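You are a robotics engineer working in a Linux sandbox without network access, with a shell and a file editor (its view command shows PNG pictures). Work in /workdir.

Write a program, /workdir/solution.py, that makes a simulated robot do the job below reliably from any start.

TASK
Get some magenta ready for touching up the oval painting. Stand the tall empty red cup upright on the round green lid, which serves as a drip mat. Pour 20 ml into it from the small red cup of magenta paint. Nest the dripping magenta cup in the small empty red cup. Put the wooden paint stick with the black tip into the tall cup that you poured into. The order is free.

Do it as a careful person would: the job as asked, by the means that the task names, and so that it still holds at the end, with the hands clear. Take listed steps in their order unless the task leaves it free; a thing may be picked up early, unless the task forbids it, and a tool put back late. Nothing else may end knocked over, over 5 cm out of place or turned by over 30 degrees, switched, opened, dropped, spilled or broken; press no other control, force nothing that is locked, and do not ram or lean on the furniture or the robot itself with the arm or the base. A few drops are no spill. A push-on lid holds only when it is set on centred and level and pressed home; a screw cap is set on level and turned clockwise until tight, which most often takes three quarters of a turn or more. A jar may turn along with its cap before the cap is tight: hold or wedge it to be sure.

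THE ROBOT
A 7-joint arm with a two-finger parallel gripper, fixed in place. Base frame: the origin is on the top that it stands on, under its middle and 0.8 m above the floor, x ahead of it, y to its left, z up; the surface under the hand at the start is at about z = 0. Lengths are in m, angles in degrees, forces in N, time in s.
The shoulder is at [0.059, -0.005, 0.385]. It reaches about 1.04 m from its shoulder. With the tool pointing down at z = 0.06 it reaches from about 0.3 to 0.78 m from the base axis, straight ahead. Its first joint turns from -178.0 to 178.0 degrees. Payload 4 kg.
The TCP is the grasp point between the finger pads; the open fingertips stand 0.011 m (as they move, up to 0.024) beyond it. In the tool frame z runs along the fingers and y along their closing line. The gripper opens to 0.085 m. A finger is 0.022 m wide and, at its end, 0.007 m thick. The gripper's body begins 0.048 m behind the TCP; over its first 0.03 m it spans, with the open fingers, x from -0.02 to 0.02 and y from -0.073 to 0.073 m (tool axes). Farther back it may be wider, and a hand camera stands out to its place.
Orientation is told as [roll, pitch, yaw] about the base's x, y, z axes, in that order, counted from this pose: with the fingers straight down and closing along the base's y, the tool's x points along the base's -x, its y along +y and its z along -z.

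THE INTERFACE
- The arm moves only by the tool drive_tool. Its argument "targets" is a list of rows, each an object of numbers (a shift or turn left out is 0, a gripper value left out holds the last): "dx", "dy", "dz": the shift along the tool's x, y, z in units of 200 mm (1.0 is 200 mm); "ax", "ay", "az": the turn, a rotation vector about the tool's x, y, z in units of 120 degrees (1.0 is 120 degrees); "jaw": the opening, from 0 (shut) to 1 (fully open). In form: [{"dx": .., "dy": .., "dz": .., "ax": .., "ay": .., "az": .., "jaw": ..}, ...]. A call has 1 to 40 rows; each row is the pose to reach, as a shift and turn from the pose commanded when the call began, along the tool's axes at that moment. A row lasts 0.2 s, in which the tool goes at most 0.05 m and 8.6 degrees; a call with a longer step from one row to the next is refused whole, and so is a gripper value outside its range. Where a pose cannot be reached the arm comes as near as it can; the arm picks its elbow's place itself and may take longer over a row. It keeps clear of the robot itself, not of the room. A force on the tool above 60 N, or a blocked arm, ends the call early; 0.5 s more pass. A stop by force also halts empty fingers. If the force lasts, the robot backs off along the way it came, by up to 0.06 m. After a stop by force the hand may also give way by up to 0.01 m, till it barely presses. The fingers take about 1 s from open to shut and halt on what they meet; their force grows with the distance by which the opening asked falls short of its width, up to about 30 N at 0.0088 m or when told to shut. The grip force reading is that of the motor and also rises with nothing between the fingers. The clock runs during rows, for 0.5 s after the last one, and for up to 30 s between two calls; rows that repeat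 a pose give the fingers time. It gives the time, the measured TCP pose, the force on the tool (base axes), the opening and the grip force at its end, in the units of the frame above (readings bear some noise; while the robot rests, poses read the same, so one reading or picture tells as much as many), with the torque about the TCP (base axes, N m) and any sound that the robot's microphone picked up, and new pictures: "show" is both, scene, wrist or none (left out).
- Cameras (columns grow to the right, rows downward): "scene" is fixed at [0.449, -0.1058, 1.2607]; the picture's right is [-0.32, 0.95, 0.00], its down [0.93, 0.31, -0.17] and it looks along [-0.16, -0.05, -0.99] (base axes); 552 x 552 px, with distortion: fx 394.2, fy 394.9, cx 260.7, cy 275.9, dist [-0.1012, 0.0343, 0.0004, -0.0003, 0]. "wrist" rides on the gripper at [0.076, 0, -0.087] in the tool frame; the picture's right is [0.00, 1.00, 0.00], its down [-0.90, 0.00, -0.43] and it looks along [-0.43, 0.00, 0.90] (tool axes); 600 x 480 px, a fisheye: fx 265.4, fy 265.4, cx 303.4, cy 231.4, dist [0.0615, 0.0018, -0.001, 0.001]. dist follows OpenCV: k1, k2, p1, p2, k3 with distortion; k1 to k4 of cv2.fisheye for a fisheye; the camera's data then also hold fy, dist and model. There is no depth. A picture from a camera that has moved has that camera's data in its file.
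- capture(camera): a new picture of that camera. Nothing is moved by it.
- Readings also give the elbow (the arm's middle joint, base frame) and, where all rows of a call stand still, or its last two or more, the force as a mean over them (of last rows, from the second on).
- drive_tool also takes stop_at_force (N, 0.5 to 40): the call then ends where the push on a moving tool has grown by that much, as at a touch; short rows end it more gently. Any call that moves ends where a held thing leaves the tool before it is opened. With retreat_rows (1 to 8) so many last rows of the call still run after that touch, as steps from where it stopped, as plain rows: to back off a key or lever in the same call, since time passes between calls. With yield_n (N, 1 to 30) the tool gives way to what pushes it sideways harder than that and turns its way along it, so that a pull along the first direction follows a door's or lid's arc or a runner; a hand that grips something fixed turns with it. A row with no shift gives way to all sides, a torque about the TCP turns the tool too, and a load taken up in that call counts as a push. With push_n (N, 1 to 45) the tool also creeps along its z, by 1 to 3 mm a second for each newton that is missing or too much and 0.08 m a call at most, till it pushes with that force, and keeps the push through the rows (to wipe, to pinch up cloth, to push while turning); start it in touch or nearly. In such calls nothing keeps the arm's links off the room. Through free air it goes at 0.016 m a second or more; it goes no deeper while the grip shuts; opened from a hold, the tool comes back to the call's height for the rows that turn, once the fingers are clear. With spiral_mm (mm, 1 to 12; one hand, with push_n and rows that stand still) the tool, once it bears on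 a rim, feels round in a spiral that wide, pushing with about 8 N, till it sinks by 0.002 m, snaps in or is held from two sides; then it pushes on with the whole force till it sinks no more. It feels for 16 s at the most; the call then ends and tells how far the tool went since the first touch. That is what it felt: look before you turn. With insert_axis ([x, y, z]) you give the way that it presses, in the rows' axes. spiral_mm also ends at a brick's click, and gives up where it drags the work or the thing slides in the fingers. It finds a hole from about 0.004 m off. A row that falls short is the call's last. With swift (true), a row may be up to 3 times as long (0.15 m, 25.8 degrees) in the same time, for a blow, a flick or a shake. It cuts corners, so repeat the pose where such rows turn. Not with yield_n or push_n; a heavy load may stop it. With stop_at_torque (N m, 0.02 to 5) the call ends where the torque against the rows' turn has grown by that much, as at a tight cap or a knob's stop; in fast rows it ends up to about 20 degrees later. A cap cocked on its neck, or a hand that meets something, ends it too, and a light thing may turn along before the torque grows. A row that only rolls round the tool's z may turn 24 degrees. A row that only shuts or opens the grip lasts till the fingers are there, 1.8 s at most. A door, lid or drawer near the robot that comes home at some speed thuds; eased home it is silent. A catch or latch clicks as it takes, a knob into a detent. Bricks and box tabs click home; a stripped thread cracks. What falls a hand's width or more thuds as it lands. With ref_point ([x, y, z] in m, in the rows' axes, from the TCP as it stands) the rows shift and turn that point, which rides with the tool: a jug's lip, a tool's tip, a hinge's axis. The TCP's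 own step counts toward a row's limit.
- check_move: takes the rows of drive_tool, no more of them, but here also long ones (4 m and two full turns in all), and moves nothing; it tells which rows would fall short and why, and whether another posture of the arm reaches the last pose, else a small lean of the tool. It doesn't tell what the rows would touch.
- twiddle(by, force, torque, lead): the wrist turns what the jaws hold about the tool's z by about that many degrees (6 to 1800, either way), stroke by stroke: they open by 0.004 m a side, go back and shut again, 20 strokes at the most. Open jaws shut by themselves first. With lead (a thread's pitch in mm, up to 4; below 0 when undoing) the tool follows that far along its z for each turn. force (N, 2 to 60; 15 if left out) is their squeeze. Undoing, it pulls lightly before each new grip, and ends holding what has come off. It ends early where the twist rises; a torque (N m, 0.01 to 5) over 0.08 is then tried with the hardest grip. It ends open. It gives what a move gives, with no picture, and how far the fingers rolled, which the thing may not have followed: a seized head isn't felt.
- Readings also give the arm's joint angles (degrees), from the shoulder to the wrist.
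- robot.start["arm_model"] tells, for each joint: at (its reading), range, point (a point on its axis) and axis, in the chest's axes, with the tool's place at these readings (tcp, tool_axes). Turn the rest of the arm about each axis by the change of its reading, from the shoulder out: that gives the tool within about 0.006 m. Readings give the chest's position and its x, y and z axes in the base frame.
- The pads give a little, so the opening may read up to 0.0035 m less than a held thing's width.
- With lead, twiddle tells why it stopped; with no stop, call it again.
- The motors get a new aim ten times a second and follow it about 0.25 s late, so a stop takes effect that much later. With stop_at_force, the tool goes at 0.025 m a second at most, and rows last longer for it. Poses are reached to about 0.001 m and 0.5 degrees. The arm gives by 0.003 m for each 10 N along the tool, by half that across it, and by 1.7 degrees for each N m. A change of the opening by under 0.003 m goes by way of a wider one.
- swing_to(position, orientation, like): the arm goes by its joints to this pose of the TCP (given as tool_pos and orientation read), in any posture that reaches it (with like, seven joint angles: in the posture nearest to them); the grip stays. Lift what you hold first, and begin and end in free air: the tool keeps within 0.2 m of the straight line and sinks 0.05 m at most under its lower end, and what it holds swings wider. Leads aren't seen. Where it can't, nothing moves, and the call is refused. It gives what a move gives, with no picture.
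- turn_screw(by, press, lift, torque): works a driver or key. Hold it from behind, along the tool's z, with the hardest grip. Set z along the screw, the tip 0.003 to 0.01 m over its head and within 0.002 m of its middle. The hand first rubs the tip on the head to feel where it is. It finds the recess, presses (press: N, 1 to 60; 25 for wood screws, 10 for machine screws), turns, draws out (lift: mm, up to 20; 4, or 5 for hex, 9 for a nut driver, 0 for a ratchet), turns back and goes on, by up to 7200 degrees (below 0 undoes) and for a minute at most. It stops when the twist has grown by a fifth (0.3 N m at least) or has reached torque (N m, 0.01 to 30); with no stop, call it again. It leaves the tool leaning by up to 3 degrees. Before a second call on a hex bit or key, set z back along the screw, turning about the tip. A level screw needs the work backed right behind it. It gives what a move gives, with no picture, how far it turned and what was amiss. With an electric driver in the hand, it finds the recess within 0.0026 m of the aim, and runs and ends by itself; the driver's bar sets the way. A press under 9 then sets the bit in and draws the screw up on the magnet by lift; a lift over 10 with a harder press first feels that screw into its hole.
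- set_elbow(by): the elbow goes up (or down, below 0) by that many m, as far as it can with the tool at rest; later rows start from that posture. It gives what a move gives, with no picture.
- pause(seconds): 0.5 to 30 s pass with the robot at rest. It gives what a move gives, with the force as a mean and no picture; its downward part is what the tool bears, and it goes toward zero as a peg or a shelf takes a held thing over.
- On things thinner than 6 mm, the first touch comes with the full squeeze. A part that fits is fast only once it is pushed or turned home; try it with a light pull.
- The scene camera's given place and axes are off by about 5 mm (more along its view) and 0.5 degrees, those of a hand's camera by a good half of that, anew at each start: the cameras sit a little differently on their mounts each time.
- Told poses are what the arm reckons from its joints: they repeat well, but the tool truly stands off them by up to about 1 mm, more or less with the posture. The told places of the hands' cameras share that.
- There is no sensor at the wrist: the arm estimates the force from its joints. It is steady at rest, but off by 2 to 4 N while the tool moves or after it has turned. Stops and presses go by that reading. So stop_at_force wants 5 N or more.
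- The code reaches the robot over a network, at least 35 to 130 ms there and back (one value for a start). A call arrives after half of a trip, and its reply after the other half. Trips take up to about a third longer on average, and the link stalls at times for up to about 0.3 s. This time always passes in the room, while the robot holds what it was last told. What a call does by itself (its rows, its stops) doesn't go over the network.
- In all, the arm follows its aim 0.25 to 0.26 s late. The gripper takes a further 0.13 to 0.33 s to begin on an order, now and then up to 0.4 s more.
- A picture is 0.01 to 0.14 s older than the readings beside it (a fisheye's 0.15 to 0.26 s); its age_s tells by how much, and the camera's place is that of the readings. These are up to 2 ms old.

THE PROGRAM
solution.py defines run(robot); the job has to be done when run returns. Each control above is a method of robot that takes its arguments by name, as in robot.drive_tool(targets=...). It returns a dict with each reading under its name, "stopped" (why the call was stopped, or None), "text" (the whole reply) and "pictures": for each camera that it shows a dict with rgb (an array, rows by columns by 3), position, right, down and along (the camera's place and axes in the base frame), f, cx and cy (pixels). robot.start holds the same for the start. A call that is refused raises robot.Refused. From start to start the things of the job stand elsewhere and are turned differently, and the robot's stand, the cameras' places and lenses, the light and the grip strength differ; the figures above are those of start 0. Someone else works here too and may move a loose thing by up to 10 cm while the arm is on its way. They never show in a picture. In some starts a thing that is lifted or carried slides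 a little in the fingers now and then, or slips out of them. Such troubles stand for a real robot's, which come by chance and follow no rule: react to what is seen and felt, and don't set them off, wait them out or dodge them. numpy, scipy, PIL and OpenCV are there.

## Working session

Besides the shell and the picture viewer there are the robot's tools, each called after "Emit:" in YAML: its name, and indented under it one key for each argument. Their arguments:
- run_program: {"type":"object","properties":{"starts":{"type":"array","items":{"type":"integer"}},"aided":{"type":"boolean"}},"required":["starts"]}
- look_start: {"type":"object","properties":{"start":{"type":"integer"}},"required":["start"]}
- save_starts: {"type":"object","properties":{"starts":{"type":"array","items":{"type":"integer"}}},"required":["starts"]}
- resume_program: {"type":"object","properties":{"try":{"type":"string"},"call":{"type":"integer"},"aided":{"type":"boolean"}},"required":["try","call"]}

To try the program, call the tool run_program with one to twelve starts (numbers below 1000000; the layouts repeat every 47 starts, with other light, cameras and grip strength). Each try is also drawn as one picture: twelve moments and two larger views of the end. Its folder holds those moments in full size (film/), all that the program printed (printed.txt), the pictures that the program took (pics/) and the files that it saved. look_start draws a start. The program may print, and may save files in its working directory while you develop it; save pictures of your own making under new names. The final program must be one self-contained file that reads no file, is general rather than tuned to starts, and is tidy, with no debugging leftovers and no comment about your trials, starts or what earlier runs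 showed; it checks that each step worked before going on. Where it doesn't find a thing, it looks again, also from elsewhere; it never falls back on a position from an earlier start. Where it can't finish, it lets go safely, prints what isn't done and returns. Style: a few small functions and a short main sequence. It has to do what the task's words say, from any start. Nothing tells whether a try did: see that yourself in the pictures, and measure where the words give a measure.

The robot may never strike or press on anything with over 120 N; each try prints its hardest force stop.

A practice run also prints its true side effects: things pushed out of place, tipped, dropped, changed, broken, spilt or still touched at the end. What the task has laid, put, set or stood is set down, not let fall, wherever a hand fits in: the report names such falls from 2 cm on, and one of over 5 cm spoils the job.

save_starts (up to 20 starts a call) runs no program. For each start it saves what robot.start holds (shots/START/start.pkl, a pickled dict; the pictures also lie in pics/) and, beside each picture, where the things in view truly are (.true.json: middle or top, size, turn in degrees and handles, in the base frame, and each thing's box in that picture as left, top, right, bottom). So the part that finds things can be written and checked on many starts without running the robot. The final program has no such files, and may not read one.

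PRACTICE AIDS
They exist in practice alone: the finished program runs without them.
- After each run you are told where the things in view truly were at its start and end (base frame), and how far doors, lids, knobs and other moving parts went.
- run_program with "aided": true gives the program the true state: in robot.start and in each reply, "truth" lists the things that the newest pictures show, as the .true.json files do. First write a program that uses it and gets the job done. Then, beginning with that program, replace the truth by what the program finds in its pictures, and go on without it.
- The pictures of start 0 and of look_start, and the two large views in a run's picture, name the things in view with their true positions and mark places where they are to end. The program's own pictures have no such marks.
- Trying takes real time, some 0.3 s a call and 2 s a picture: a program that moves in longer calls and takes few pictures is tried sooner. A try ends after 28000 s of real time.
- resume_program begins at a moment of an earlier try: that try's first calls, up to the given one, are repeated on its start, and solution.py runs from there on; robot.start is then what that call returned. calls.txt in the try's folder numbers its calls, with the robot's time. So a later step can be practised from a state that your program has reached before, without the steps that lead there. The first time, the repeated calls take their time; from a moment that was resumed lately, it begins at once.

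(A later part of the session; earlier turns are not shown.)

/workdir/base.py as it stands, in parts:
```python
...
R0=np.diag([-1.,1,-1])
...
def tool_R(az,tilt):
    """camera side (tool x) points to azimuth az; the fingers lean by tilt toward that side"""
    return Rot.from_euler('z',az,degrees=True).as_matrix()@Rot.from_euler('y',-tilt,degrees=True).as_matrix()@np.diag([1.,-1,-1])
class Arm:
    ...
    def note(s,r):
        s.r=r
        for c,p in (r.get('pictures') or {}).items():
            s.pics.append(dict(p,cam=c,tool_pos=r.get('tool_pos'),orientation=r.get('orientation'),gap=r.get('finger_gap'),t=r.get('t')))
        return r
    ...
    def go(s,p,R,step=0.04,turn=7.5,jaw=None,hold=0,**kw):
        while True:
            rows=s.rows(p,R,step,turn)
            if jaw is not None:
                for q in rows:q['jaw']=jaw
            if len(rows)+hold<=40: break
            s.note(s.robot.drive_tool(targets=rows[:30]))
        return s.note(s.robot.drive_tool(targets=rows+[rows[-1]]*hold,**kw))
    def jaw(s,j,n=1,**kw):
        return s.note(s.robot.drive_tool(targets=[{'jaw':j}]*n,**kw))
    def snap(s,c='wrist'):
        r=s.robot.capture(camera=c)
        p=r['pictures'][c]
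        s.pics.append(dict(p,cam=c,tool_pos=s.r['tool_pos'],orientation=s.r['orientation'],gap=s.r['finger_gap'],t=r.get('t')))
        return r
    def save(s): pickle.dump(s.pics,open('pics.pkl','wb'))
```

```bash
cd /workdir; ls -R runs/005_start0 | head -60; grep -v chest runs/005_start0/printed.txt | cut -c1-900 | head -120; cat runs/005_start0/calls.txt | cut -c1-200
```

```text
runs/005_start0:
calls.txt
film
film.png
pics
pics.pkl
printed.txt
solution.py

runs/005_start0/film:
00_0s.png
01_4s.png
02_4s.png
03_11s.png
04_12s.png
05_12s.png
06_13s.png
07_13s.png
08_23s.png
09_25s.png
10_25s.png
11_29s.png

runs/005_start0/pics:
000_scene.json
000_scene.png
000_wrist.json
000_wrist.png
003_wrist.json
003_wrist.png
004_scene.json
004_scene.png
004_wrist.json
004_wrist.png
005_wrist.json
005_wrist.png
013_scene.json
013_scene.png
013_wrist.json
013_wrist.png
014_scene.json
014_scene.png
014_wrist.json
014_wrist.png
015_wrist.json
015_wrist.png
016_wrist.json
016_wrist.png
018_wrist.json
018_wrist.png
022_scene.json
022_scene.png
022_wrist.json
022_wrist.png
024_wrist.json
024_wrist.png
[{'name': 'mixing cup', 'centre': [0.023, -0.502, 0.043], 'size': [0.072, 0.068, 0.085], 'yaw': -131.0, 'tilt': 0, 'foot_top_z': [0.0, 0.085]}, {'name': 'tub lid', 'centre': [0.727, 0.05, 0.005], 'size': [0.089, 0.089, 0.01], 'yaw': -38.0, 'tilt': 0, 'foot_top_z': [0.0, 0.01]}, {'name': 'cup of magenta paint', 'centre': [0.465, -0.162, 0.024], 'size': [0.048, 0.046, 0.048], 'yaw': -16.0, 'tilt': 0, 'foot_top_z': [0.0, 0.048]}, {'name': 'spare paint cup', 'centre': [0.305, -0.07, 0.024], 'size': [0.048, 0.046, 0.048], 'yaw': 144.0, 'tilt': 0, 'foot_top_z': [0.0, 0.048]}, {'name': 'paint stick', 'centre': [0.457, -0.056, 0.001], 'size': [0.018, 0.15, 0.002], 'yaw': 56.0, 'tilt': 0, 'foot_top_z':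 [0.0, 0.002]}, {'name': 'oval painting', 'centre': [0.682, -0.273, 0.063], 'size': [0.387, 0.25, 0.006], 'yaw': 165.0, 'tilt': 0, 'foot_top_z': [0.06, 0.066]}, {'name': 'cup of black paint', 'centr
{'stopped': None, 'text': 'every row is in reach', 'every row is in reach': '', 'truth': [{'name': 'mixing cup', 'centre': [0.023, -0.502, 0.043], 'size': [0.072, 0.068, 0.085], 'yaw': -131.0, 'tilt': 0, 'foot_top_z': [0.0, 0.085]}, {'name': 'tub lid', 'centre': [0.727, 0.05, 0.005], 'size': [0.089, 0.089, 0.01], 'yaw': -38.0, 'tilt': 0, 'foot_top_z': [0.0, 0.01]}, {'name': 'cup of magenta paint', 'centre': [0.465, -0.162, 0.024], 'size': [0.048, 0.046, 0.048], 'yaw': -16.0, 'tilt': 0, 'foot_top_z': [0.0, 0.048]}, {'name': 'spare paint cup', 'centre': [0.305, -0.07, 0.024], 'size': [0.048, 0.046, 0.048], 'yaw': 144.0, 'tilt': 0, 'foot_top_z': [0.0, 0.048]}, {'name': 'paint stick', 'centre': [0.457, -0.056, 0.001], 'size': [0.018, 0.15, 0.002], 'yaw': 56.0, 'tilt': 0, 'foot_top_z': [0.0, 0.002]}, {'name': 'oval painting', 'centre': [0.682, -0.273, 0.063], 'size': [0.387, 0.25, 0.006], 'ya
t: 1.9
tool_pos: [0.4648, -0.1622, 0.1992]
orientation: [-0.1, 0.0, 0.0]
wrist_force: [-0.5, 1.7, -0.5]
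torque: [-0.24, -0.05, -0.12]
finger_gap: 0.0851
gripper_force: 0.0
joint angles: [-4.0, 33.7, 26.1, 106.2, -20.1, 44.7, -139.2]
elbow: [0.295, -0.022, 0.734]
joints allow a turn about the tool's z of: [80.0, -360.0]
{'stopped': None, 'text': 'taken', 'taken': ''}
t: 3.7
tool_pos: [0.4648, -0.1611, 0.1009]
orientation: [0.0, 0.0, 0.0]
wrist_force: [-1.6, 2.0, -1.8]
mean force: [-1.08, 1.9, -2.4]
torque: [-0.41, -0.29, -0.04]
finger_gap: 0.0851
gripper_force: 0.0
joint angles: [-9.2, 44.6, 18.6, 109.4, -26.5, 30.2, -134.0]
elbow: [0.3519, -0.0529, 0.6829]
joints allow a turn about the tool's z of: [70.0, -360.0]
t: 5.1
tool_pos: [0.4646, -0.1621, 0.0449]
orientation: [0.0, 0.0, 0.0]
wrist_force: [-0.8, 1.8, -0.8]
mean force: [-0.71, 1.64, -1.39]
torque: [-0.27, -0.18, 0.0]
finger_gap: 0.0851
gripper_force: 0.1
joint angles: [-12.2, 51.6, 14.4, 109.2, -30.2, 22.9, -130.6]
elbow: [0.3818, -0.075, 0.645]
joints allow a turn about the tool's z of: [80.0, -360.0]
would fall short: row 1 (row 1: joint 6, 7 at its end (1 is at the shoulder); short by 0.001 m and 95.0 degrees; another posture of the arm reaches the last pose)
every row is in reach
would fall short: row 1 (row 1: joint 4 at its end (1 is at the shoulder); short by 0.299 m and 0.0 degrees; no clear posture reaches the last pose from here)
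t: 10.6
tool_pos: [0.4628, -0.1625, 0.1999]
orientation: [0.0, 0.1, -85.7]
wrist_force: [0.3, 0.3, -1.5]
torque: [0.28, 0.26, 0.13]
finger_gap: 0.0851
gripper_force: 0.1
joint angles: [18.5, 91.2, 118.4, 107.3, -82.2, 117.4, -175.3]
elbow: [0.4641, 0.1189, 0.3711]
out of reach, approached as far as the arm can: row 12 (row 12: joint 6, 7 at its end (1 is at the shoulder); short by 0.002 m and 4.0 degrees)
joints allow a turn about the tool's z of: [0.0, -360.0]
t: 11.4
tool_pos: [0.4617, -0.1629, 0.1998]
orientation: [0.0, 0.1, -86.2]
wrist_force: [0.6, 0.7, -1.4]
torque: [0.23, 0.35, 0.16]
finger_gap: 0.0851
gripper_force: 0.1
joint angles: [18.4, 91.1, 118.3, 107.4, -82.0, 117.4, -175.5]
elbow: [0.4641, 0.1189, 0.3711]
out of reach, approached as far as the arm can: row 1 (row 1: joint 6, 7 at its end (1 is at the shoulder); short by 0.001 m and 7.0 degrees)
joints allow a turn about the tool's z of: [0.0, -360.0]
t: 12.2
tool_pos: [0.4605, -0.1621, 0.2]
orientation: [0.0, 0.1, -86.2]
wrist_force: [0.4, 0.2, -1.3]
torque: [0.36, 0.27, 0.09]
finger_gap: 0.0851
gripper_force: 0.0
joint angles: [18.5, 91.1, 118.3, 107.7, -81.9, 117.4, -175.3]
elbow: [0.4629, 0.1202, 0.371]
out of reach, approached as far as the arm can: row 1 (row 1: joint 6, 7 at its end (1 is at the shoulder); short by 0.008 m and 7.0 degrees)
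joints allow a turn about the tool's z of: [0.0, -360.0]
t: 13.1
tool_pos: [0.4599, -0.1624, 0.1998]
orientation: [0.5, 0.2, -86.6]
wrist_force: [0.2, 0.4, -1.4]
torque: [0.32, 0.36, 0.05]
finger_gap: 0.0851
gripper_force: 0.1
joint angles: [18.4, 91.0, 118.2, 108.2, -82.0, 117.3, -175.3]
elbow: [0.4639, 0.119, 0.372]
out of reach, approached as far as the arm can: row 1 (row 1: joint 6, 7 at its end (1 is at the shoulder); short by 0.005 m and 7.0 degrees)
joints allow a turn about the tool's z of: [0.0, -360.0]
t: 14.0
tool_pos: [0.4589, -0.1625, 0.1988]
orientation: [0.5, 0.3, -86.7]
wrist_force: [-0.2, 1.0, -1.4]
torque: [0.23, 0.26, 0.06]
finger_gap: 0.0851
gripper_force: 0.0
joint angles: [18.4, 91.0, 118.1, 108.4, -82.0, 117.2, -175.1]
elbow: [0.4639, 0.119, 0.372]
out of reach, approached as far as the arm can: row 1 (row 1: joint 6, 7 at its end (1 is at the shoulder); short by 0.011 m and 7.0 degrees)
joints allow a turn about the tool's z of: [0.0, -360.0]
t: 14.8
tool_pos: [0.4558, -0.1618, 0.1986]
orientation: [0.5, 0.3, -87.5]
wrist_force: [0.6, 0.5, -2.0]
torque: [0.28, 0.3, 0.2]
finger_gap: 0.0851
gripper_force: 0.1
joint angles: [18.5, 91.0, 118.2, 109.0, -81.7, 117.2, -175.5]
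elbow: [0.4631, 0.1199, 0.3721]
out of reach, approached as far as the arm can: row 1 (row 1: joint 6, 7 at its end (1 is at the shoulder); short by 0.012 m and 7.0 degrees)
joints allow a turn about the tool's z of: [0.0, -360.0]
t: 16.3
tool_pos: [0.4533, -0.1608, 0.1994]
orientation: [0.9, 0.4, -88.0]
wrist_force: [0.2, -0.1, -2.1]
torque: [0.42, 0.2, 0.14]
finger_gap: 0.0851
gripper_force: 0.0
joint angles: [18.6, 90.8, 118.2, 109.9, -81.5, 117.2, -175.1]
elbow: [0.4631, 0.1201, 0.3731]
out of reach, approached as far as the arm can: row 1 (row 1: joint 6, 7 at its end (1 is at the shoulder); short by 0.027 m and 7.0 degrees)
joints allow a turn about the tool's z of: [0.0, -360.0]
t: 17.1
tool_pos: [0.4521, -0.1613, 0.1997]
orientation: [1.0, 0.4, -88.5]
wrist_force: [-0.2, 0.1, -1.8]
torque: [0.44, 0.14, 0.18]
1 0.2 s check_move
2 1.9 s drive_tool
3 2.0 s capture
4 3.7 s drive_tool
5 5.1 s drive_tool
6 6.5 s drive_tool
7 6.6 s check_move
8 6.7 s check_move
9 7.0 s check_move
10 10.6 s drive_tool
11 11.4 s drive_tool
12 12.2 s drive_tool
13 13.1 s drive_tool
14 14.0 s drive_tool
15 14.8 s drive_tool
16 15.6 s drive_tool
17 16.3 s drive_tool
18 17.1 s drive_tool
19 22.5 s drive_tool
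20 24.8 s drive_tool
21 26.9 s drive_tool
22 29.0 s drive_tool
```

View /workdir/runs/005_start0/film.png

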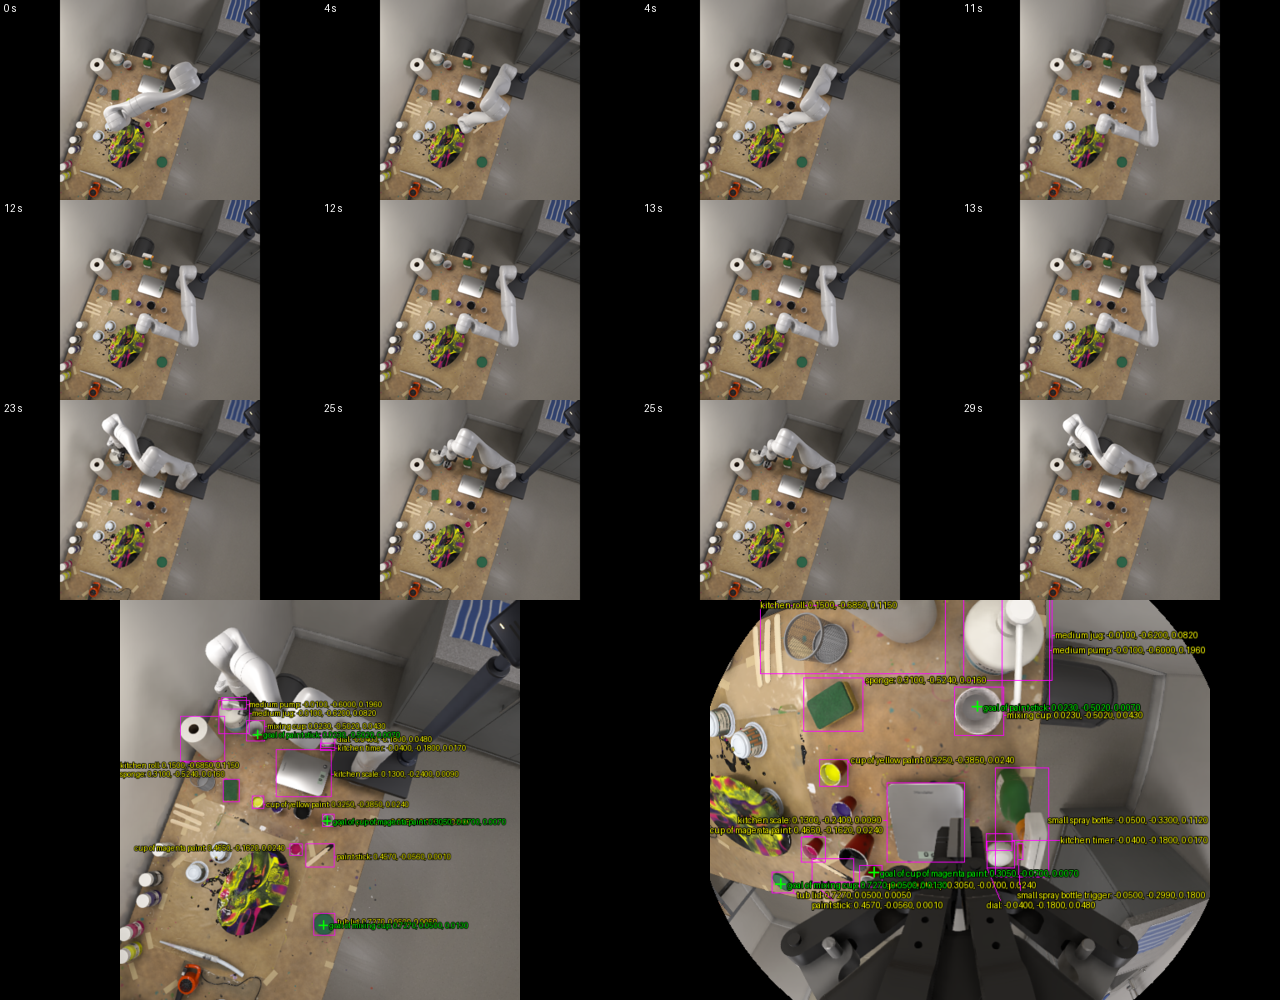

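```bash
cd /workdir; cat > mont.py <<'E'
import sys
from PIL import Image,ImageDraw
def mont(files,out,cols=3,scale=1.0,crop=None):
    ims=[Image.open(f).convert('RGB') for f in files]
    if crop: ims=[i.crop(crop) for i in ims]
    ims=[i.resize((int(i.width*scale),int(i.height*scale)),Image.LANCZOS) for i in ims]
    w=max(i.width for i in ims);h=max(i.height for i in ims)
    M=Image.new('RGB',(w*cols,h*((len(ims)+cols-1)//cols)))
    for k,(i,f) in enumerate(zip(ims,files)):
        ImageDraw.Draw(i).text((3,3),f.split('/')[-1],fill=(255,255,0)); M.paste(i,(k%cols*w,k//cols*h))
    M.save(out,quality=92)
if __name__=='__main__':
    import argparse
    p=argparse.ArgumentParser();p.add_argument('f',nargs='+');p.add_argument('-o',default='/workdir/v/m.jpg');p.add_argument('-c',type=int,default=3);p.add_argument('-s',type=float,default=1);p.add_argument('--crop')
    a=p.parse_args();mont(a.f,a.o,a.c,a.s,tuple(map(int,a.crop.split(','))) if a.crop else None)
E
P=runs/005_start0/pics; python3 mont.py $P/003_wrist.png $P/004_wrist.png $P/005_wrist.png $P/022_wrist.png -c 2 -s 1.3
```

```text
(no output)
```

View /workdir/v/m.jpg

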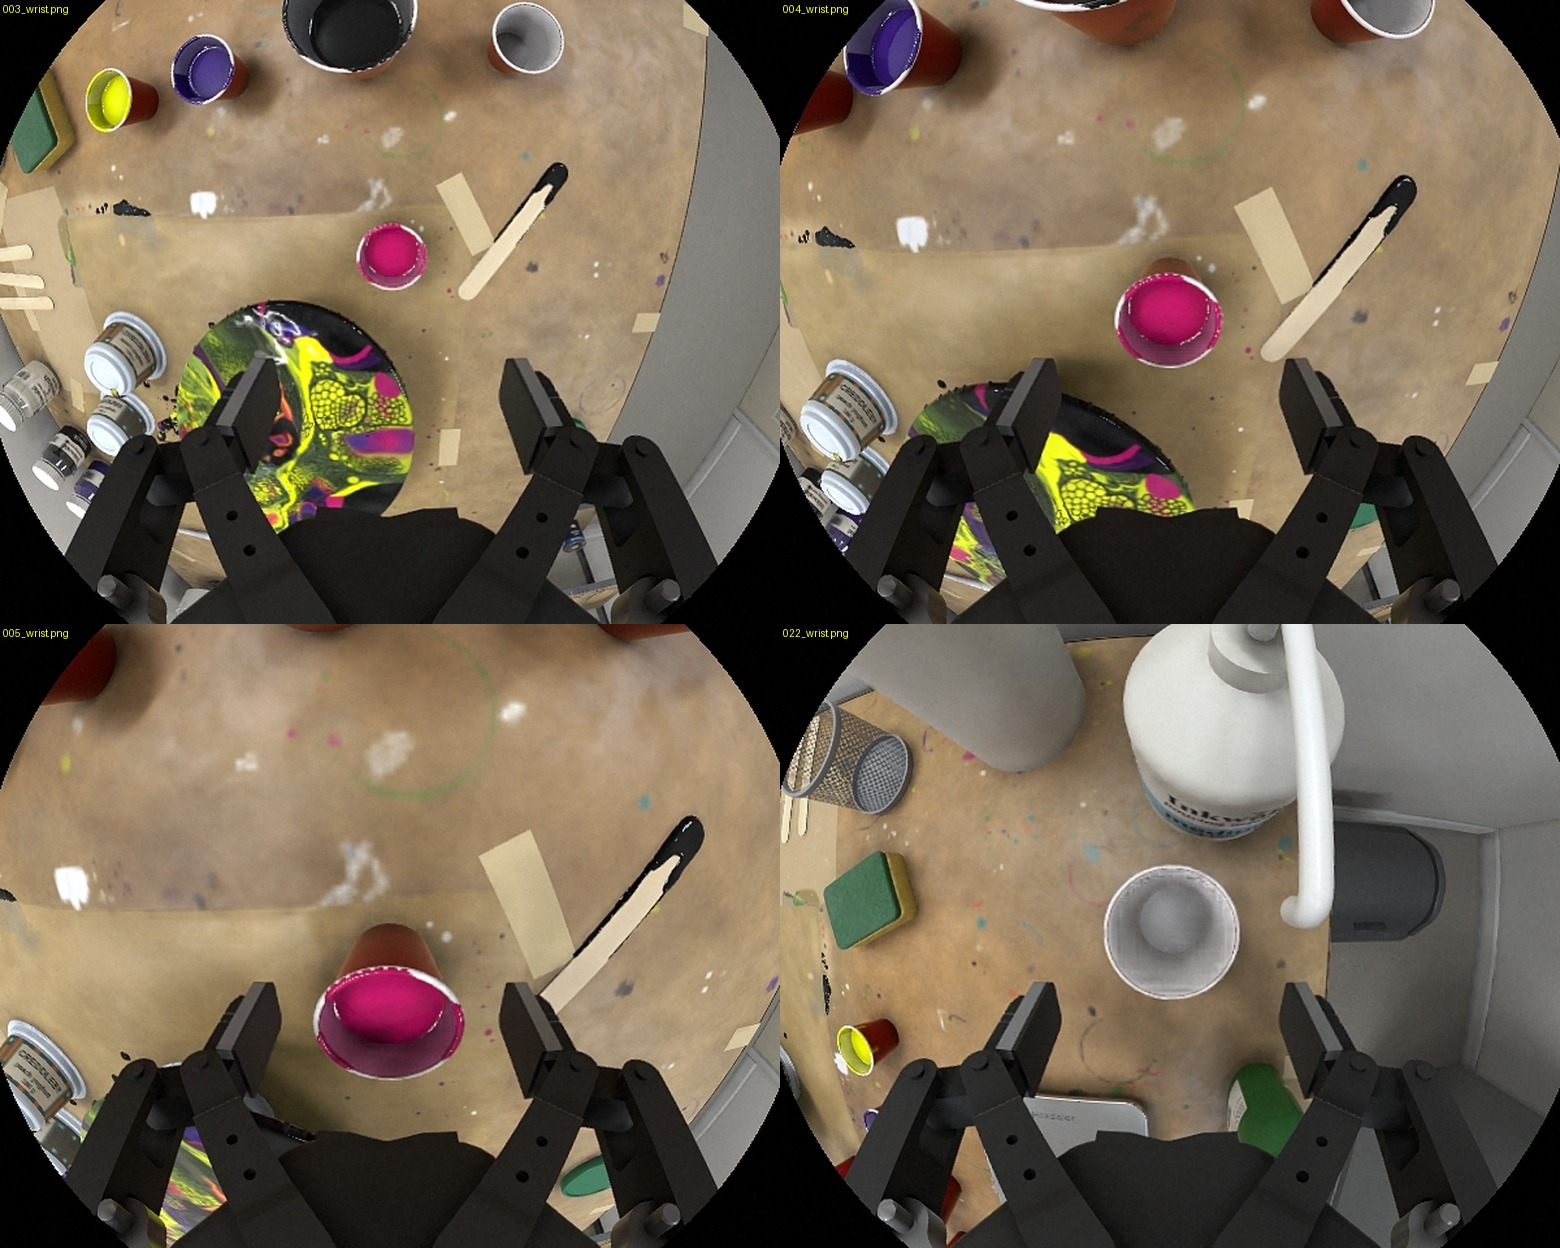

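```bash
cd /workdir; cat > lay.py <<'E'
import json,pickle,numpy as np
def truth(s):
    T={}
    for c in('scene','wrist'):
        for t in json.load(open(f'/workdir/shots/{s}/pics/000_{c}.true.json'))['things']:
            T.setdefault(t['name'],t)
    return T
REF={'cup of black paint':(0.305,-0.185),'cup of purple paint':(0.32,-0.295),'cup of yellow paint':(0.325,-0.385),'oval painting':(0.682,-0.273),'medium jug':(-0.01,-0.62),'kitchen roll':(0.15,-0.685),'kitchen scale':(0.13,-0.24),'small spray bottle':(-0.05,-0.33),'sponge':(0.31,-0.524)}
def bench(s):
    """R,t with base = R bench + t"""
    T=truth(s); n=[k for k in REF if k in T]
    A=np.array([REF[k] for k in n]);B=np.array([T[k]['centre'][:2] for k in n])
    a=A-A.mean(0);b=B-B.mean(0)
    th=np.arctan2((a[:,0]*b[:,1]-a[:,1]*b[:,0]).sum(),(a*b).sum())
    th=np.radians(np.round(np.degrees(th)/15)*15)
    R=np.array([[np.cos(th),-np.sin(th)],[np.sin(th),np.cos(th)]]);t=B.mean(0)-R@A.mean(0)
    return R,t,np.degrees(th),np.abs(A@R.T+t-B).max(),len(n)
if __name__=='__main__':
    import cv2,collections
    O=collections.defaultdict(set)
    im=np.full((1300,1700,3),255,np.uint8)
    P=lambda p:(int((p[0]+0.3)*1000),int((0.4-p[1])*1000))
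    for s in range(47):
        R,t,th,e,n=bench(s);T=truth(s)
        b=R.T@(-t)
        print(s,round(th),np.round(b,3),round(e,4),n,end=' | ')
        cv2.circle(im,P(b),8,(0,0,0),-1);cv2.arrowedLine(im,P(b),P(b+R.T@[0.06,0]),(0,0,0),1)
        for k,v in T.items():
            c=R.T@(np.array(v['centre'][:2])-t)
            col={'mixing cup':(0,0,255),'tub lid':(0,150,0),'cup of magenta paint':(255,0,255),'spare paint cup':(255,100,0)}.get(k)
            if col: cv2.circle(im,P(c),int(v['size'][1]*500),col,1);cv2.putText(im,str(s),(P(c)[0]-8,P(c)[1]+4),0,.4,col)
            elif k=='paint stick':
                a=np.radians(v['yaw']-th+90);d=0.075*np.array([np.cos(a),np.sin(a)]);cv2.line(im,P(c-d),P(c+d),(0,120,160),2);cv2.putText(im,str(s),P(c+d),0,.4,(0,120,160))
            else:
                O[k].add((round(c[0],2),round(c[1],2)))
                if k=='oval painting': cv2.ellipse(im,P(c),(193,125),-(v['yaw']-th),0,360,(0,0,0),1)
                elif 'size' in v: cv2.circle(im,P(c),int(min(v['size'][:2])*500),(90,90,90),2);cv2.putText(im,k,P(c),0,.4,(0,0,0))
    print(dict(O));cv2.imwrite('v/lay.png',im)
E
python3 lay.py
```

```text
0 0 [0. 0.] 0.0 4 | 1 135 [ 0.95 -0.05] 0.0004 3 | /workdir/lay.py:13: RuntimeWarning: Mean of empty slice.
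  a=A-A.mean(0);b=B-B.mean(0)
numpy/_core/_methods.py:144: RuntimeWarning: invalid value encountered in scalar divide
  ret = ret.dtype.type(ret / rcount)
Traceback (most recent call last):
  File "/workdir/lay.py", line 24, in <module>
    R,t,th,e,n=bench(s);T=truth(s)
               ~~~~~^^^
  File "/workdir/lay.py", line 14, in bench
    th=np.arctan2((a[:,0]*b[:,1]-a[:,1]*b[:,0]).sum(),(a*b).sum())
                   ~^^^^^
IndexError: too many indices for array: array is 1-dimensional, but 2 were indexed
```

View /workdir/v/lay.png

```text
The path /workdir/v/lay.png does not exist. Please provide a valid path.
```

```bash
cd /workdir; cat > cam.py <<'E'
import numpy as np, cv2
def project(c,P):
    P=np.asarray(P,float); A=np.array([c['right'],c['down'],c['along']],float)
    q=(P-np.asarray(c['position']))@A.T; d=c['dist']
    if c['model']=='fisheye':
        r=np.hypot(q[...,0],q[...,1])+1e-12; t=np.arctan2(r,q[...,2]); t2=t*t
        k=t*(1+t2*(d[0]+t2*(d[1]+t2*(d[2]+t2*d[3]))))/r
        x,y=q[...,0]*k,q[...,1]*k
    else:
        z=np.maximum(q[...,2],1e-3);a,b=q[...,0]/z,q[...,1]/z; r2=np.minimum(a*a+b*b,2)
        k=1+r2*(d[0]+r2*(d[1]+r2*d[4]))
        x=a*k+2*d[2]*a*b+d[3]*(r2+2*a*a); y=b*k+d[2]*(r2+2*b*b)+2*d[3]*a*b
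    return np.stack([c['f']*x+c['cx'],c['fy']*y+c['cy']],-1)
def sample(img,uv):
    uv=uv.astype(np.float32); return cv2.remap(img,uv[...,0],uv[...,1],cv2.INTER_LINEAR)
E
cat > reg.py <<'E'
from lay import *; from cam import *
poses={}
for s in range(47):
    T=truth(s)
    if len([k for k in REF if k in T])>=2:
        R,t,th,e,n=bench(s); poses[s]=(th,t); 
def rect(s,th,t):
    c=pickle.load(open(f'shots/{s}/start.pkl','rb'))['pictures']['scene']
    x,y=np.meshgrid(np.arange(-0.1,1.2,.004),np.arange(0.2,-0.8,-.004))
    a=np.radians(th);X=np.cos(a)*x-np.sin(a)*y+t[0];Y=np.sin(a)*x+np.cos(a)*y+t[1]
    return sample(c['rgb'],project(c,np.stack([X,Y,0*X+0.03],-1)))
def feat(im):
    f=im.astype(np.float32)+10; f=f/f.sum(2,keepdims=True); f=f-cv2.GaussianBlur(f,(0,0),10); return cv2.GaussianBlur(f,(0,0),1.5)
ref=np.median([feat(rect(s,*poses[s])) for s in poses],0)
for s in range(47):
    if s in poses: continue
    best=[]
    for th in range(-180,180,45):
        for bx in np.arange(-0.05,1.2,.05):
          for by in np.arange(-0.15,0.15,.05):
            a=np.radians(th);t=-np.array([[np.cos(a),-np.sin(a)],[np.sin(a),np.cos(a)]])@[bx,by]
            T=truth(s);m=np.array([[np.cos(a),np.sin(a)],[-np.sin(a),np.cos(a)]])@(T['mixing cup']['centre'][:2]-t)
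            if np.hypot(m[0]-.12,m[1]+.47)>.25: continue
            best.append(((feat(rect(s,th,t))*ref).sum(),th,t,bx,by))
    b=max(best,key=lambda q:q[0]);poses[s]=(b[1],b[2]);print(s,b)
pickle.dump(poses,open('benchposes.pkl','wb'))
E
time python3 reg.py
python3 - <<'E'
import re
s=open('/workdir/lay.py').read()
s=s.replace("if __name__","def bpose(s):\n    th,t=pickle.load(open('/workdir/benchposes.pkl','rb'))[s%47];a=np.radians(th)\n    return np.array([[np.cos(a),-np.sin(a)],[np.sin(a),np.cos(a)]]),t,th,0,0\nif __name__").replace("R,t,th,e,n=bench(s);T","R,t,th,e,n=bpose(s);T")
open('/workdir/lay.py','w').write(s)
E
python3 lay.py
```

```text
2 (np.float32(52.849693), -180, array([1.00000000e+00, 1.50220256e-16]), np.float64(1.0), np.float64(2.7755575615628914e-17))
6 (np.float32(23.96808), 135, array([ 0.67175144, -0.67175144]), np.float64(0.95), np.float64(2.7755575615628914e-17))
7 (np.float32(41.03711), 135, array([ 0.60104076, -0.60104076]), np.float64(0.85), np.float64(2.7755575615628914e-17))
8 (np.float32(29.965439), 135, array([ 0.6363961, -0.6363961]), np.float64(0.9), np.float64(2.7755575615628914e-17))
11 (np.float32(55.551064), 135, array([ 0.6363961, -0.6363961]), np.float64(0.9), np.float64(2.7755575615628914e-17))
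17 (np.float32(54.28405), 135, array([ 0.6363961, -0.6363961]), np.float64(0.9), np.float64(2.7755575615628914e-17))
22 (np.float32(32.501125), 135, array([ 0.6363961, -0.6363961]), np.float64(0.9), np.float64(2.7755575615628914e-17))
23 (np.float32(43.065784), 135, array([ 0.6363961 , -0.70710678]), np.float64(0.95), np.float64(-0.04999999999999999))
24 (np.float32(49.212578), 135, array([ 0.67175144, -0.67175144]), np.float64(0.95), np.float64(2.7755575615628914e-17))
27 (np.float32(49.041183), 135, array([ 0.6363961, -0.6363961]), np.float64(0.9), np.float64(2.7755575615628914e-17))
29 (np.float32(53.056274), 135, array([ 0.6363961, -0.6363961]), np.float64(0.9), np.float64(2.7755575615628914e-17))
30 (np.float32(53.268555), 135, array([ 0.6363961 , -0.70710678]), np.float64(0.95), np.float64(-0.04999999999999999))
31 (np.float32(40.798626), 135, array([ 0.67175144, -0.67175144]), np.float64(0.95), np.float64(2.7755575615628914e-17))
36 (np.float32(55.72738), 0, array([ 0.00000000e+00, -2.77555756e-17]), np.float64(0.0), np.float64(2.7755575615628914e-17))
37 (np.float32(42.910374), 135, array([ 0.6363961, -0.6363961]), np.float64(0.9), np.float64(2.7755575615628914e-17))
40 (np.float32(50.951363), 135, array([ 0.67175144, -0.67175144]), np.float64(0.95), np.float64(2.7755575615628914e-17))
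41 (np.float32(51.518646), 135, array([ 0.6363961 , -0.70710678]), np.float64(0.95), np.float64(-0.04999999999999999))
42 (np.float32(48.50138), 135, array([ 0.6363961 , -0.70710678]), np.float64(0.95), np.float64(-0.04999999999999999))
45 (np.float32(57.590622), 135, array([ 0.60104076, -0.60104076]), np.float64(0.85), np.float64(2.7755575615628914e-17))
0 0 [0. 0.] 0 0 | 1 135 [ 0.95 -0.05] 0 0 | 2 -180 [1. 0.] 0 0 | 3 135 [ 0.85 -0.  ] 0 0 | 4 135 [ 0.95 -0.  ] 0 0 | 5 135 [ 0.95 -0.05] 0 0 | 6 135 [0.95 0.  ] 0 0 | 7 135 [0.85 0.  ] 0 0 | 8 135 [ 0.9 -0. ] 0 0 | 9 0 [0. 0.] 0 0 | 10 90 [-0. -0.] 0 0 | 11 135 [ 0.9 -0. ] 0 0 | 12 135 [0.9 0. ] 0 0 | 13 0 [0. 0.] 0 0 | 14 135 [0.9 0. ] 0 0 | 15 135 [0.9 0. ] 0 0 | 16 135 [0.9 0. ] 0 0 | 17 135 [ 0.9 -0. ] 0 0 | 18 135 [0.9 0. ] 0 0 | 19 135 [ 0.95 -0.  ] 0 0 | 20 135 [ 0.95 -0.  ] 0 0 | 21 135 [ 0.85 -0.  ] 0 0 | 22 135 [ 0.9 -0. ] 0 0 | 23 135 [ 0.95 -0.05] 0 0 | 24 135 [0.95 0.  ] 0 0 | 25 0 [0. 0.] 0 0 | 26 90 [0.5 0. ] 0 0 | 27 135 [ 0.9 -0. ] 0 0 | 28 135 [0.9 0. ] 0 0 | 29 135 [ 0.9 -0. ] 0 0 | 30 135 [ 0.95 -0.05] 0 0 | 31 135 [0.95 0.  ] 0 0 | 32 0 [0. 0.] 0 0 | 33 135 [0.9 0. ] 0 0 | 34 135 [ 0.95 -0.05] 0 0 | 35 90 [0.8 0. ] 0 0 | 36 0 [0. 0.] 0 0 | 37 135 [ 0.9 -0. ] 0 0 | 38 135 [0.9 0. ] 0 0 | 39 135 [0.9 0. ] 0 0 | 40 135 [0.95 0.  ] 0 0 | 41 135 [ 0.95 -0.05] 0 0 | 42 135 [ 0.95 -0.05] 0 0 | 43 135 [0.9 0. ] 0 0 | 44 135 [ 0.85 -0.  ] 0 0 | 45 135 [0.85 0.  ] 0 0 | 46 135 [0.9 0. ] 0 0 | {'oval painting': {(np.float64(0.68), np.float64(-0.27))}, 'cup of black paint': {(np.float64(0.3), np.float64(-0.19)), (np.float64(0.31), np.float64(-0.19)), (np.float64(0.3), np.float64(-0.18)), (np.float64(0.31), np.float64(-0.18))}, 'cup of purple paint': {(np.float64(0.32), np.float64(-0.3)), (np.float64(0.32), np.float64(-0.29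))}, 'cup of yellow paint': {(np.float64(0.32), np.float64(-0.38)), (np.float64(0.32), np.float64(-0.39)), (np.float64(0.33), np.float64(-0.39))}, 'yoghurt pot': {(np.float64(0.67), np.float64(-0.21)), (np.float64(0.7), np.float64(-0.54)), (np.float64(0.58), np.float64(-0.47))}, 'jar lid': {(np.float64(0.65), np.float64(-0.7)), (np.float64(0.78), np.float64(-0.71)), (np.float64(0.86), np.float64(-0.68))}, 'varnish jar': {(np.float64(0.65), np.float64(-0.7))}, 'jar of black paint': {(np.float64(0.78), np.float64(-0.71))}, 'jar of purple paint': {(np.float64(0.86), np.float64(-0.68))}, 'medium pump': {(np.float64(-0.01), np.float64(-0.6))}, 'small spray bottle trigger': {(np.float64(-0.05), np.float64(-0.3))}, 'kitchen roll': {(np.float64(0.15), np.float64(-0.68))}, 'small spray bottle': {(np.float64(-0.05), np.float64(-0.33))}, 'sponge': {(np.float64(0.31), np.float64(-0.52))}, 'medium jug': {(np.float64(-0.01), np.float64(-0.62))}, 'kitchen scale': {(np.float64(0.13), np.float64(-0.24))}, 'stick pot': {(np.float64(0.31), np.float64(-0.65))}, 'blow pipe': {(np.float64(1.02), np.float64(-0.46))}, 'mouth tube': {(np.float64(1.02), np.float64(-0.27))}, 'stir stick': {(np.float64(0.53), np.float64(-0.67)), (np.float64(0.52), np.float64(-0.67))}}
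real	0m25.422s
user	0m23.614s
sys	0m1.861s
```

View /workdir/v/lay.png

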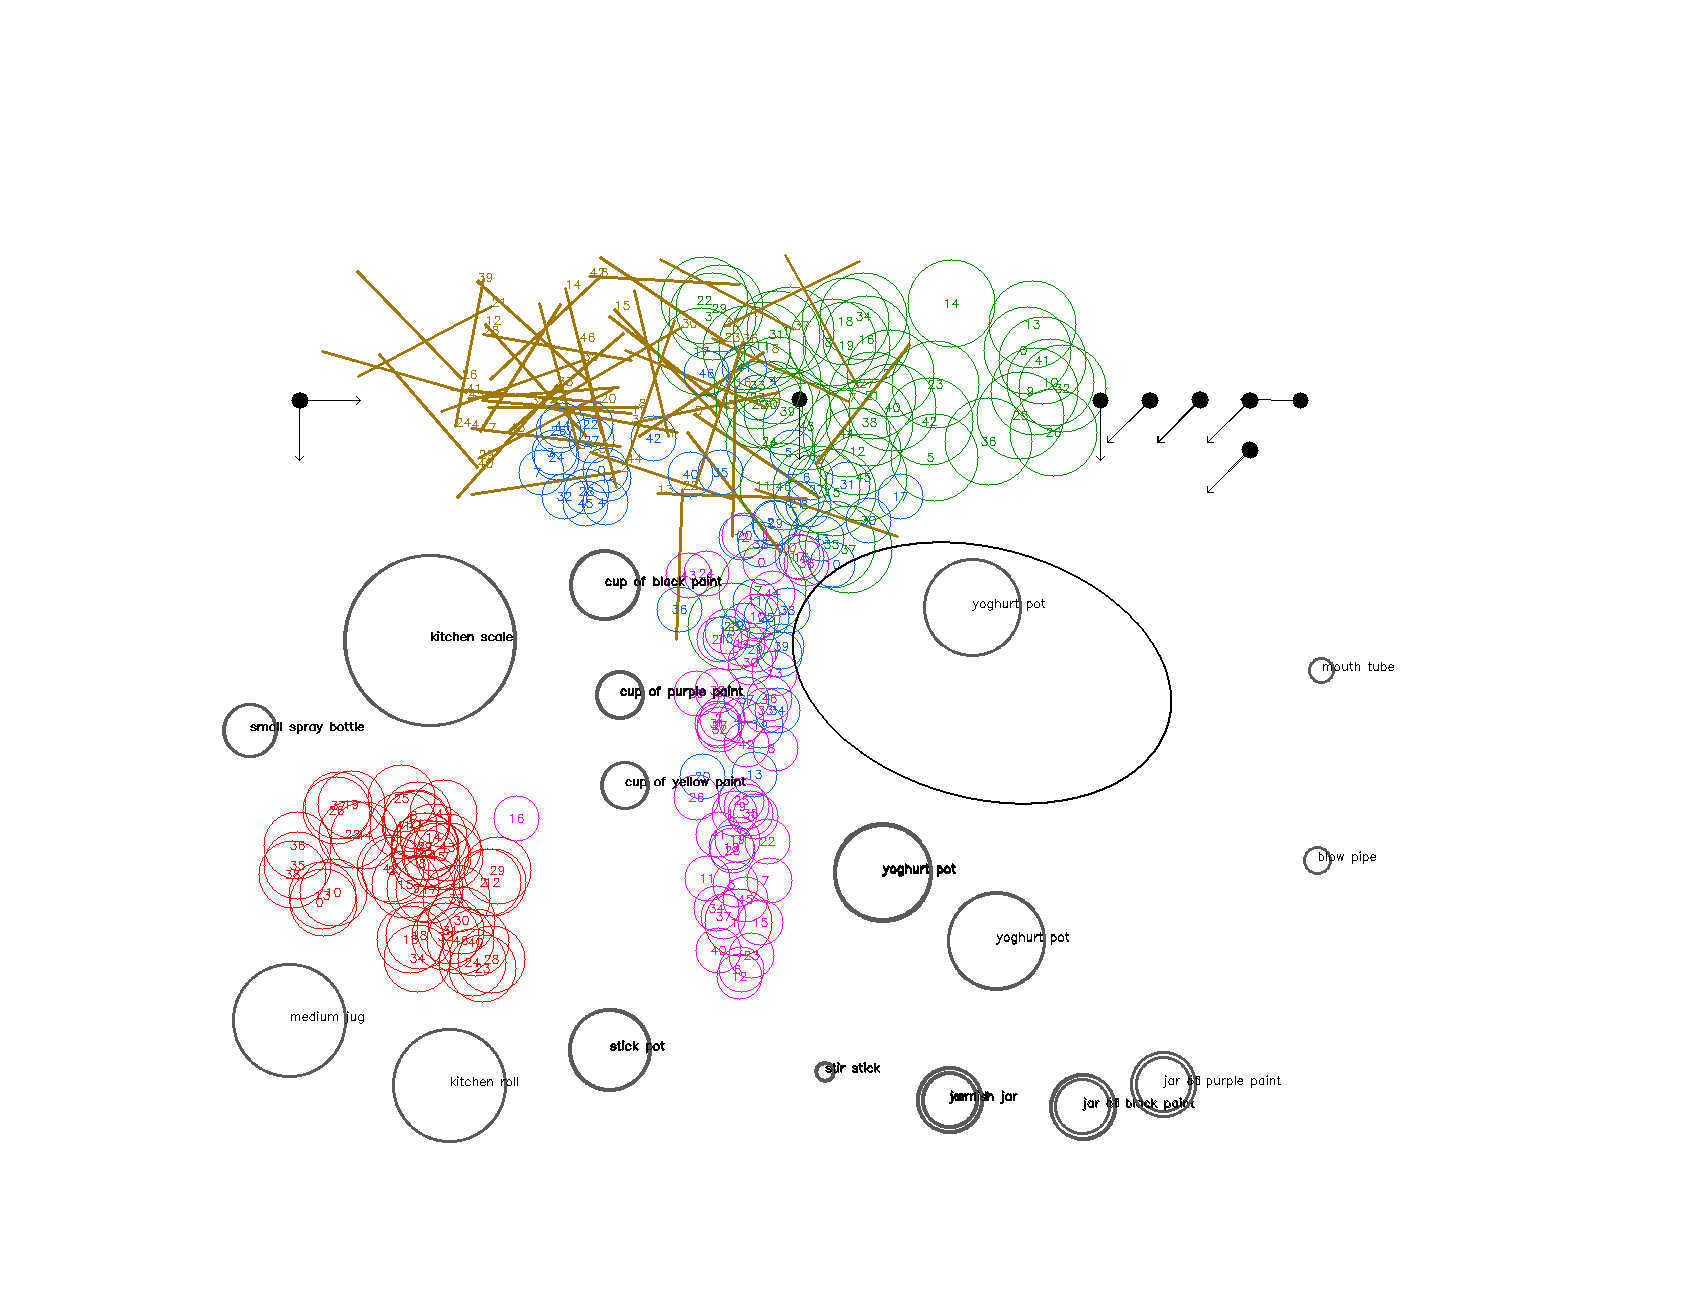

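```bash
cd /workdir; cat > kin.py <<'E'
import numpy as np
from scipy.spatial.transform import Rotation as Rot
class Kin:
    def __init__(s,start):
        m=start['arm_model']; C=np.array(start['chest axes']).T; o=np.array(start['chest position'])
        s.at=np.radians(m['at']); s.lim=np.radians(m['range'])
        s.pt=np.array(m['point'])@C.T+o; s.ax=np.array(m['axis'])@C.T; s.ax/=np.linalg.norm(s.ax,axis=1,keepdims=True)
        s.tcp=C@m['tcp']+o; s.R=C@np.array(m['tool_axes']).T
    def fk(s,q):
        q=np.atleast_2d(q); R=np.broadcast_to(np.eye(3),(len(q),3,3)); t=np.zeros((len(q),3)); P=[];A=[]
        for j in range(7):
            P.append(R@s.pt[j]+t);A.append(R@s.ax[j])
            R=R@Rot.from_rotvec(np.outer(q[:,j]-s.at[j],s.ax[j])).as_matrix(); t=P[-1]-R@s.pt[j]
        return R@s.tcp+t,R@s.R,np.stack(P,1),np.stack(A,1)
    def step(s,q,p,R,n=4,w=None):
        q=np.atleast_2d(q).copy()
        for _ in range(n):
            t,Rt,P,A=s.fk(q)
            J=np.concatenate([np.cross(A,t[:,None]-P),0.3*A],2).transpose(0,2,1)
            e=np.concatenate([p-t,0.3*Rot.from_matrix(R@Rt.transpose(0,2,1)).as_rotvec()],1)
            W=np.ones(7) if w is None else w
            q+=W*(J.transpose(0,2,1)@np.linalg.solve((J*W)@J.transpose(0,2,1)+1e-5*np.eye(6),e[...,None]))[...,0]
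        return q
E
python3 - <<'E'
import pickle,numpy as np
from kin import *; from base import *
st=pickle.load(open('shots/0/start.pkl','rb'));K=Kin(st)
np.set_printoptions(precision=3,suppress=True,linewidth=150)
t,R,P,A=K.fk(np.zeros(7));print(t,R,P,A)
def track(q,p1,R1,n=30):
    p0,Ra,_,_=K.fk(q);w=Rot.from_matrix(Ra[0].T@R1).as_rotvec()
    for k in range(1,n+1): q=K.step(q,p0[0]+(p1-p0[0])*k/n,Ra[0]@Rot.from_rotvec(w*k/n).as_matrix())
    return q
q=K.at;m=np.array([0.465,-0.162,0])
for z in(.2,.1,.045): q=track(q,m+[0,0,z],tool_R(180,0));print(np.degrees(q))
q=np.radians([-49.4, 34.6, 69.5, 90.3, -32.6, 78.6, 32.8]);print(K.fk(q)[0])
q=track(q,np.array([0.023,-0.48,.16]),tool_R(-90,20));print(np.degrees(q),'vs [-71.3, 37.7, 34.5, 120.6, -77.4, 22.8, 78.0]')
for s in range(0,47,4): print(s,pickle.load(open(f'shots/{s}/start.pkl','rb'))['joint angles'],Kin(pickle.load(open(f'shots/{s}/start.pkl','rb'))).fk(np.zeros(7))[2][0,1])
E
cat > probe2.py <<'E'
def run(robot):
    a=Arm(robot)
    def sw(p,R,like=None):
        o=Rot.from_matrix(R@R0.T).as_euler('xyz',degrees=True)
        kw={} if like is None else dict(like=like)
        r=a.note(robot.swing_to(position=list(map(float,p)),orientation=list(map(float,o)),**kw)); print(r['t'],r['tool_pos'],r['orientation'],r['joint angles'],r['stopped'])
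    sw([0.5,-0.1,0.4],tool_R(-10,30),[-10,20,0,90,0,40,90])
    R=tool_R(-10,89)
    sw([0.55,-0.12,0.85],R,[-10,-20,0,90,0,20,90]); a.snap('scene')
    R2=R@Rot.from_euler('z',-90,degrees=True).as_matrix()
    a.go([0.55,-0.12,0.85],R2,hold=2,show='both');print(a.r['joint angles'])
    a.jaw(0.55,show='both');a.jaw(0.2,show='both');a.jaw(0,show='both')
    a.go([0.55,-0.12,0.85],R@Rot.from_euler('z',-180,degrees=True).as_matrix(),hold=2,show='both')
    a.jaw(0.2,show='both');a.jaw(0.55,show='both');a.jaw(1,show='both')
    a.save()
E
cat base.py probe2.py > solution.py
```

```text
[[0.06  0.001 1.429]] [[[-1. -0.  0.]
  [ 0. -1.  0.]
  [ 0.  0.  1.]]] [[[ 0.06   0.     0.256]
  [ 0.06  -0.005  0.385]
  [ 0.06  -0.012  0.595]
  [ 0.06  -0.005  0.806]
  [ 0.06   0.001  1.014]
  [ 0.06   0.001  1.12 ]
  [ 0.06   0.001  1.287]]] [[[ 0.  0.  1.]
  [ 0.  1.  0.]
  [-0.  0. -1.]
  [ 0.  1. -0.]
  [ 0. -0. -1.]
  [ 0.  1. -0.]
  [-0. -0. -1.]]]
[[  -4.676   33.457   25.155  106.042  -19.445   44.753 -139.831]]
[[  -9.477   44.656   18.391  109.259  -26.159   30.202 -134.192]]
[[ -12.441   51.521   13.974  109.074  -29.093   22.883 -131.593]]
[[ 0.051 -0.451  0.351]]
[[-65.249  40.463  43.899 120.635 -80.565  29.359  80.063]] vs [-71.3, 37.7, 34.5, 120.6, -77.4, 22.8, 78.0]
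0 [-14.3, 27.4, 30.2, 77.4, -13.7, 78.6, -135.7] [ 0.06  -0.005  0.385]
4 [-3.2, 14.9, 32.2, 91.9, -8.0, 75.7, -143.4] [ 0.06  -0.005  0.385]
8 [127.9, -48.4, 76.5, 92.4, 47.3, 98.4, 131.2] [ 0.06  -0.005  0.385]
12 [0.3, 17.1, 35.3, 94.3, -10.3, 71.8, -142.8] [ 0.06  -0.005  0.385]
16 [-30.2, 28.3, -53.7, 96.9, 24.5, 67.3, 150.1] [ 0.06  -0.005  0.385]
20 [20.2, 28.3, 56.7, 95.1, -24.9, 70.3, -138.0] [ 0.06  -0.005  0.385]
24 [-8.6, 21.5, -45.8, 100.6, 17.0, 65.2, 137.5] [ 0.06  -0.005  0.385]
28 [-14.8, 28.2, 26.7, 81.5, -12.8, 73.3, -137.6] [ 0.06  -0.005  0.385]
32 [19.8, 17.1, 44.2, 95.1, -12.4, 72.7, -153.2] [ 0.06  -0.005  0.385]
36 [31.4, 19.7, 55.4, 87.9, -16.2, 81.1, -155.0] [ 0.06  -0.005  0.385]
40 [-50.7, 20.0, 5.1, 89.5, -1.9, 70.5, -123.8] [ 0.06  -0.005  0.385]
44 [-22.5, 36.2, -54.6, 80.6, 29.5, 78.1, 147.3] [ 0.06  -0.005  0.385]
```

Emit:
run_program:
  starts: [0]

```text
start 0: the program crashed; ended at 8 s after 2 calls; force stops 0; side effects: none; picture: runs/006_start0/film.png
truly, at the start (base frame, m): mixing cup middle [0.023, -0.502, 0.043], turned -131.0 degrees; tub lid middle [0.727, 0.05, 0.005], turned -38.0 degrees; cup of magenta paint middle [0.465, -0.162, 0.024], turned -16.0 degrees; spare paint cup middle [0.305, -0.07, 0.024], turned 144.0 degrees; paint stick middle [0.457, -0.056, 0.001], turned 56.0 degrees; oval painting middle [0.682, -0.273, 0.063], turned 165.0 degrees; cup of black paint middle [0.305, -0.185, 0.043], turned 180.0 degrees; cup of purple paint middle [0.32, -0.295, 0.024], turned 111.0 degrees; cup of yellow paint middle [0.325, -0.385, 0.024], turned 110.0 degrees; yoghurt pot middle [0.583, -0.473, 0.03], turned -37.0 degrees
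truly, at the end (base frame, m): mixing cup middle [0.023, -0.502, 0.043], turned -131.0 degrees; tub lid middle [0.727, 0.05, 0.005], turned -38.0 degrees; cup of magenta paint middle [0.465, -0.162, 0.024], turned -16.0 degrees; spare paint cup middle [0.305, -0.07, 0.024], turned 144.0 degrees; paint stick middle [0.457, -0.056, 0.001], turned 56.0 degrees; cup of black paint middle [0.305, -0.185, 0.043], turned 180.0 degrees; oval painting middle [0.682, -0.273, 0.063], turned 165.0 degrees
8.2 [0.4999, -0.1007, 0.4003] [-0.1, 29.7, 170.0] [41.4, 1.2, 58.2, 115.0, -7.6, 35.0, 11.6] None
Traceback (most recent call last):
  File "solution.py", line 45, in run
    sw([0.55,-0.12,0.85],R,[-10,-20,0,90,0,20,90]); a.snap('scene')
    ~~^^^^^^^^^^^^^^^^^^^^^^^^^^^^^^^^^^^^^^^^^^^^
  File "solution.py", line 42, in sw
    r=a.note(robot.swing_to(position=list(map(float,p)),orientation=list(map(float,o)),**kw)); print(r['t'],r['tool_pos'],r['orientation'],r['joint angles'],r['stopped'])
             ~~~~~~~~~~~~~~^^^^^^^^^^^^^^^^^^^^^^^^^^^^^^^^^^^^^^^^^^^^^^^^^^^^^^^^^^^^^^^^^
Refused: it found no way there; nothing moved
```

```bash
cd /workdir; cat > probe2.py <<'E'
def run(robot):
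    a=Arm(robot);K=Kin(robot.start)
    def sw(q):
        p,R,_,_=K.fk(np.radians(q))
        o=Rot.from_matrix(R[0]@R0.T).as_euler('xyz',degrees=True)
        r=a.note(robot.swing_to(position=list(map(float,p[0])),orientation=list(map(float,o)),like=q)); print(r['t'],r['tool_pos'],r['orientation'],r['joint angles'],r['stopped'])
    sw([-10,10,0,100,0,40,0])
    R=tool_R(-10,89)
    a.go([0.58,-0.12,0.85],R,hold=2,show='scene');print(a.r['joint angles'])
    R2=R@Rot.from_euler('z',-90,degrees=True).as_matrix()
    a.go([0.58,-0.12,0.85],R2,hold=2,show='both');print(a.r['joint angles'])
    a.jaw(0.55,show='both');a.jaw(0.2,show='both');a.jaw(0,show='both')
    a.go([0.58,-0.12,0.85],R@Rot.from_euler('z',-170,degrees=True).as_matrix(),hold=2,show='both')
    a.jaw(0.2,show='both');a.jaw(0.55,show='both');a.jaw(1,show='both')
    a.save()
E
cat base.py kin.py probe2.py > solution.py
```

```text
(no output)
```

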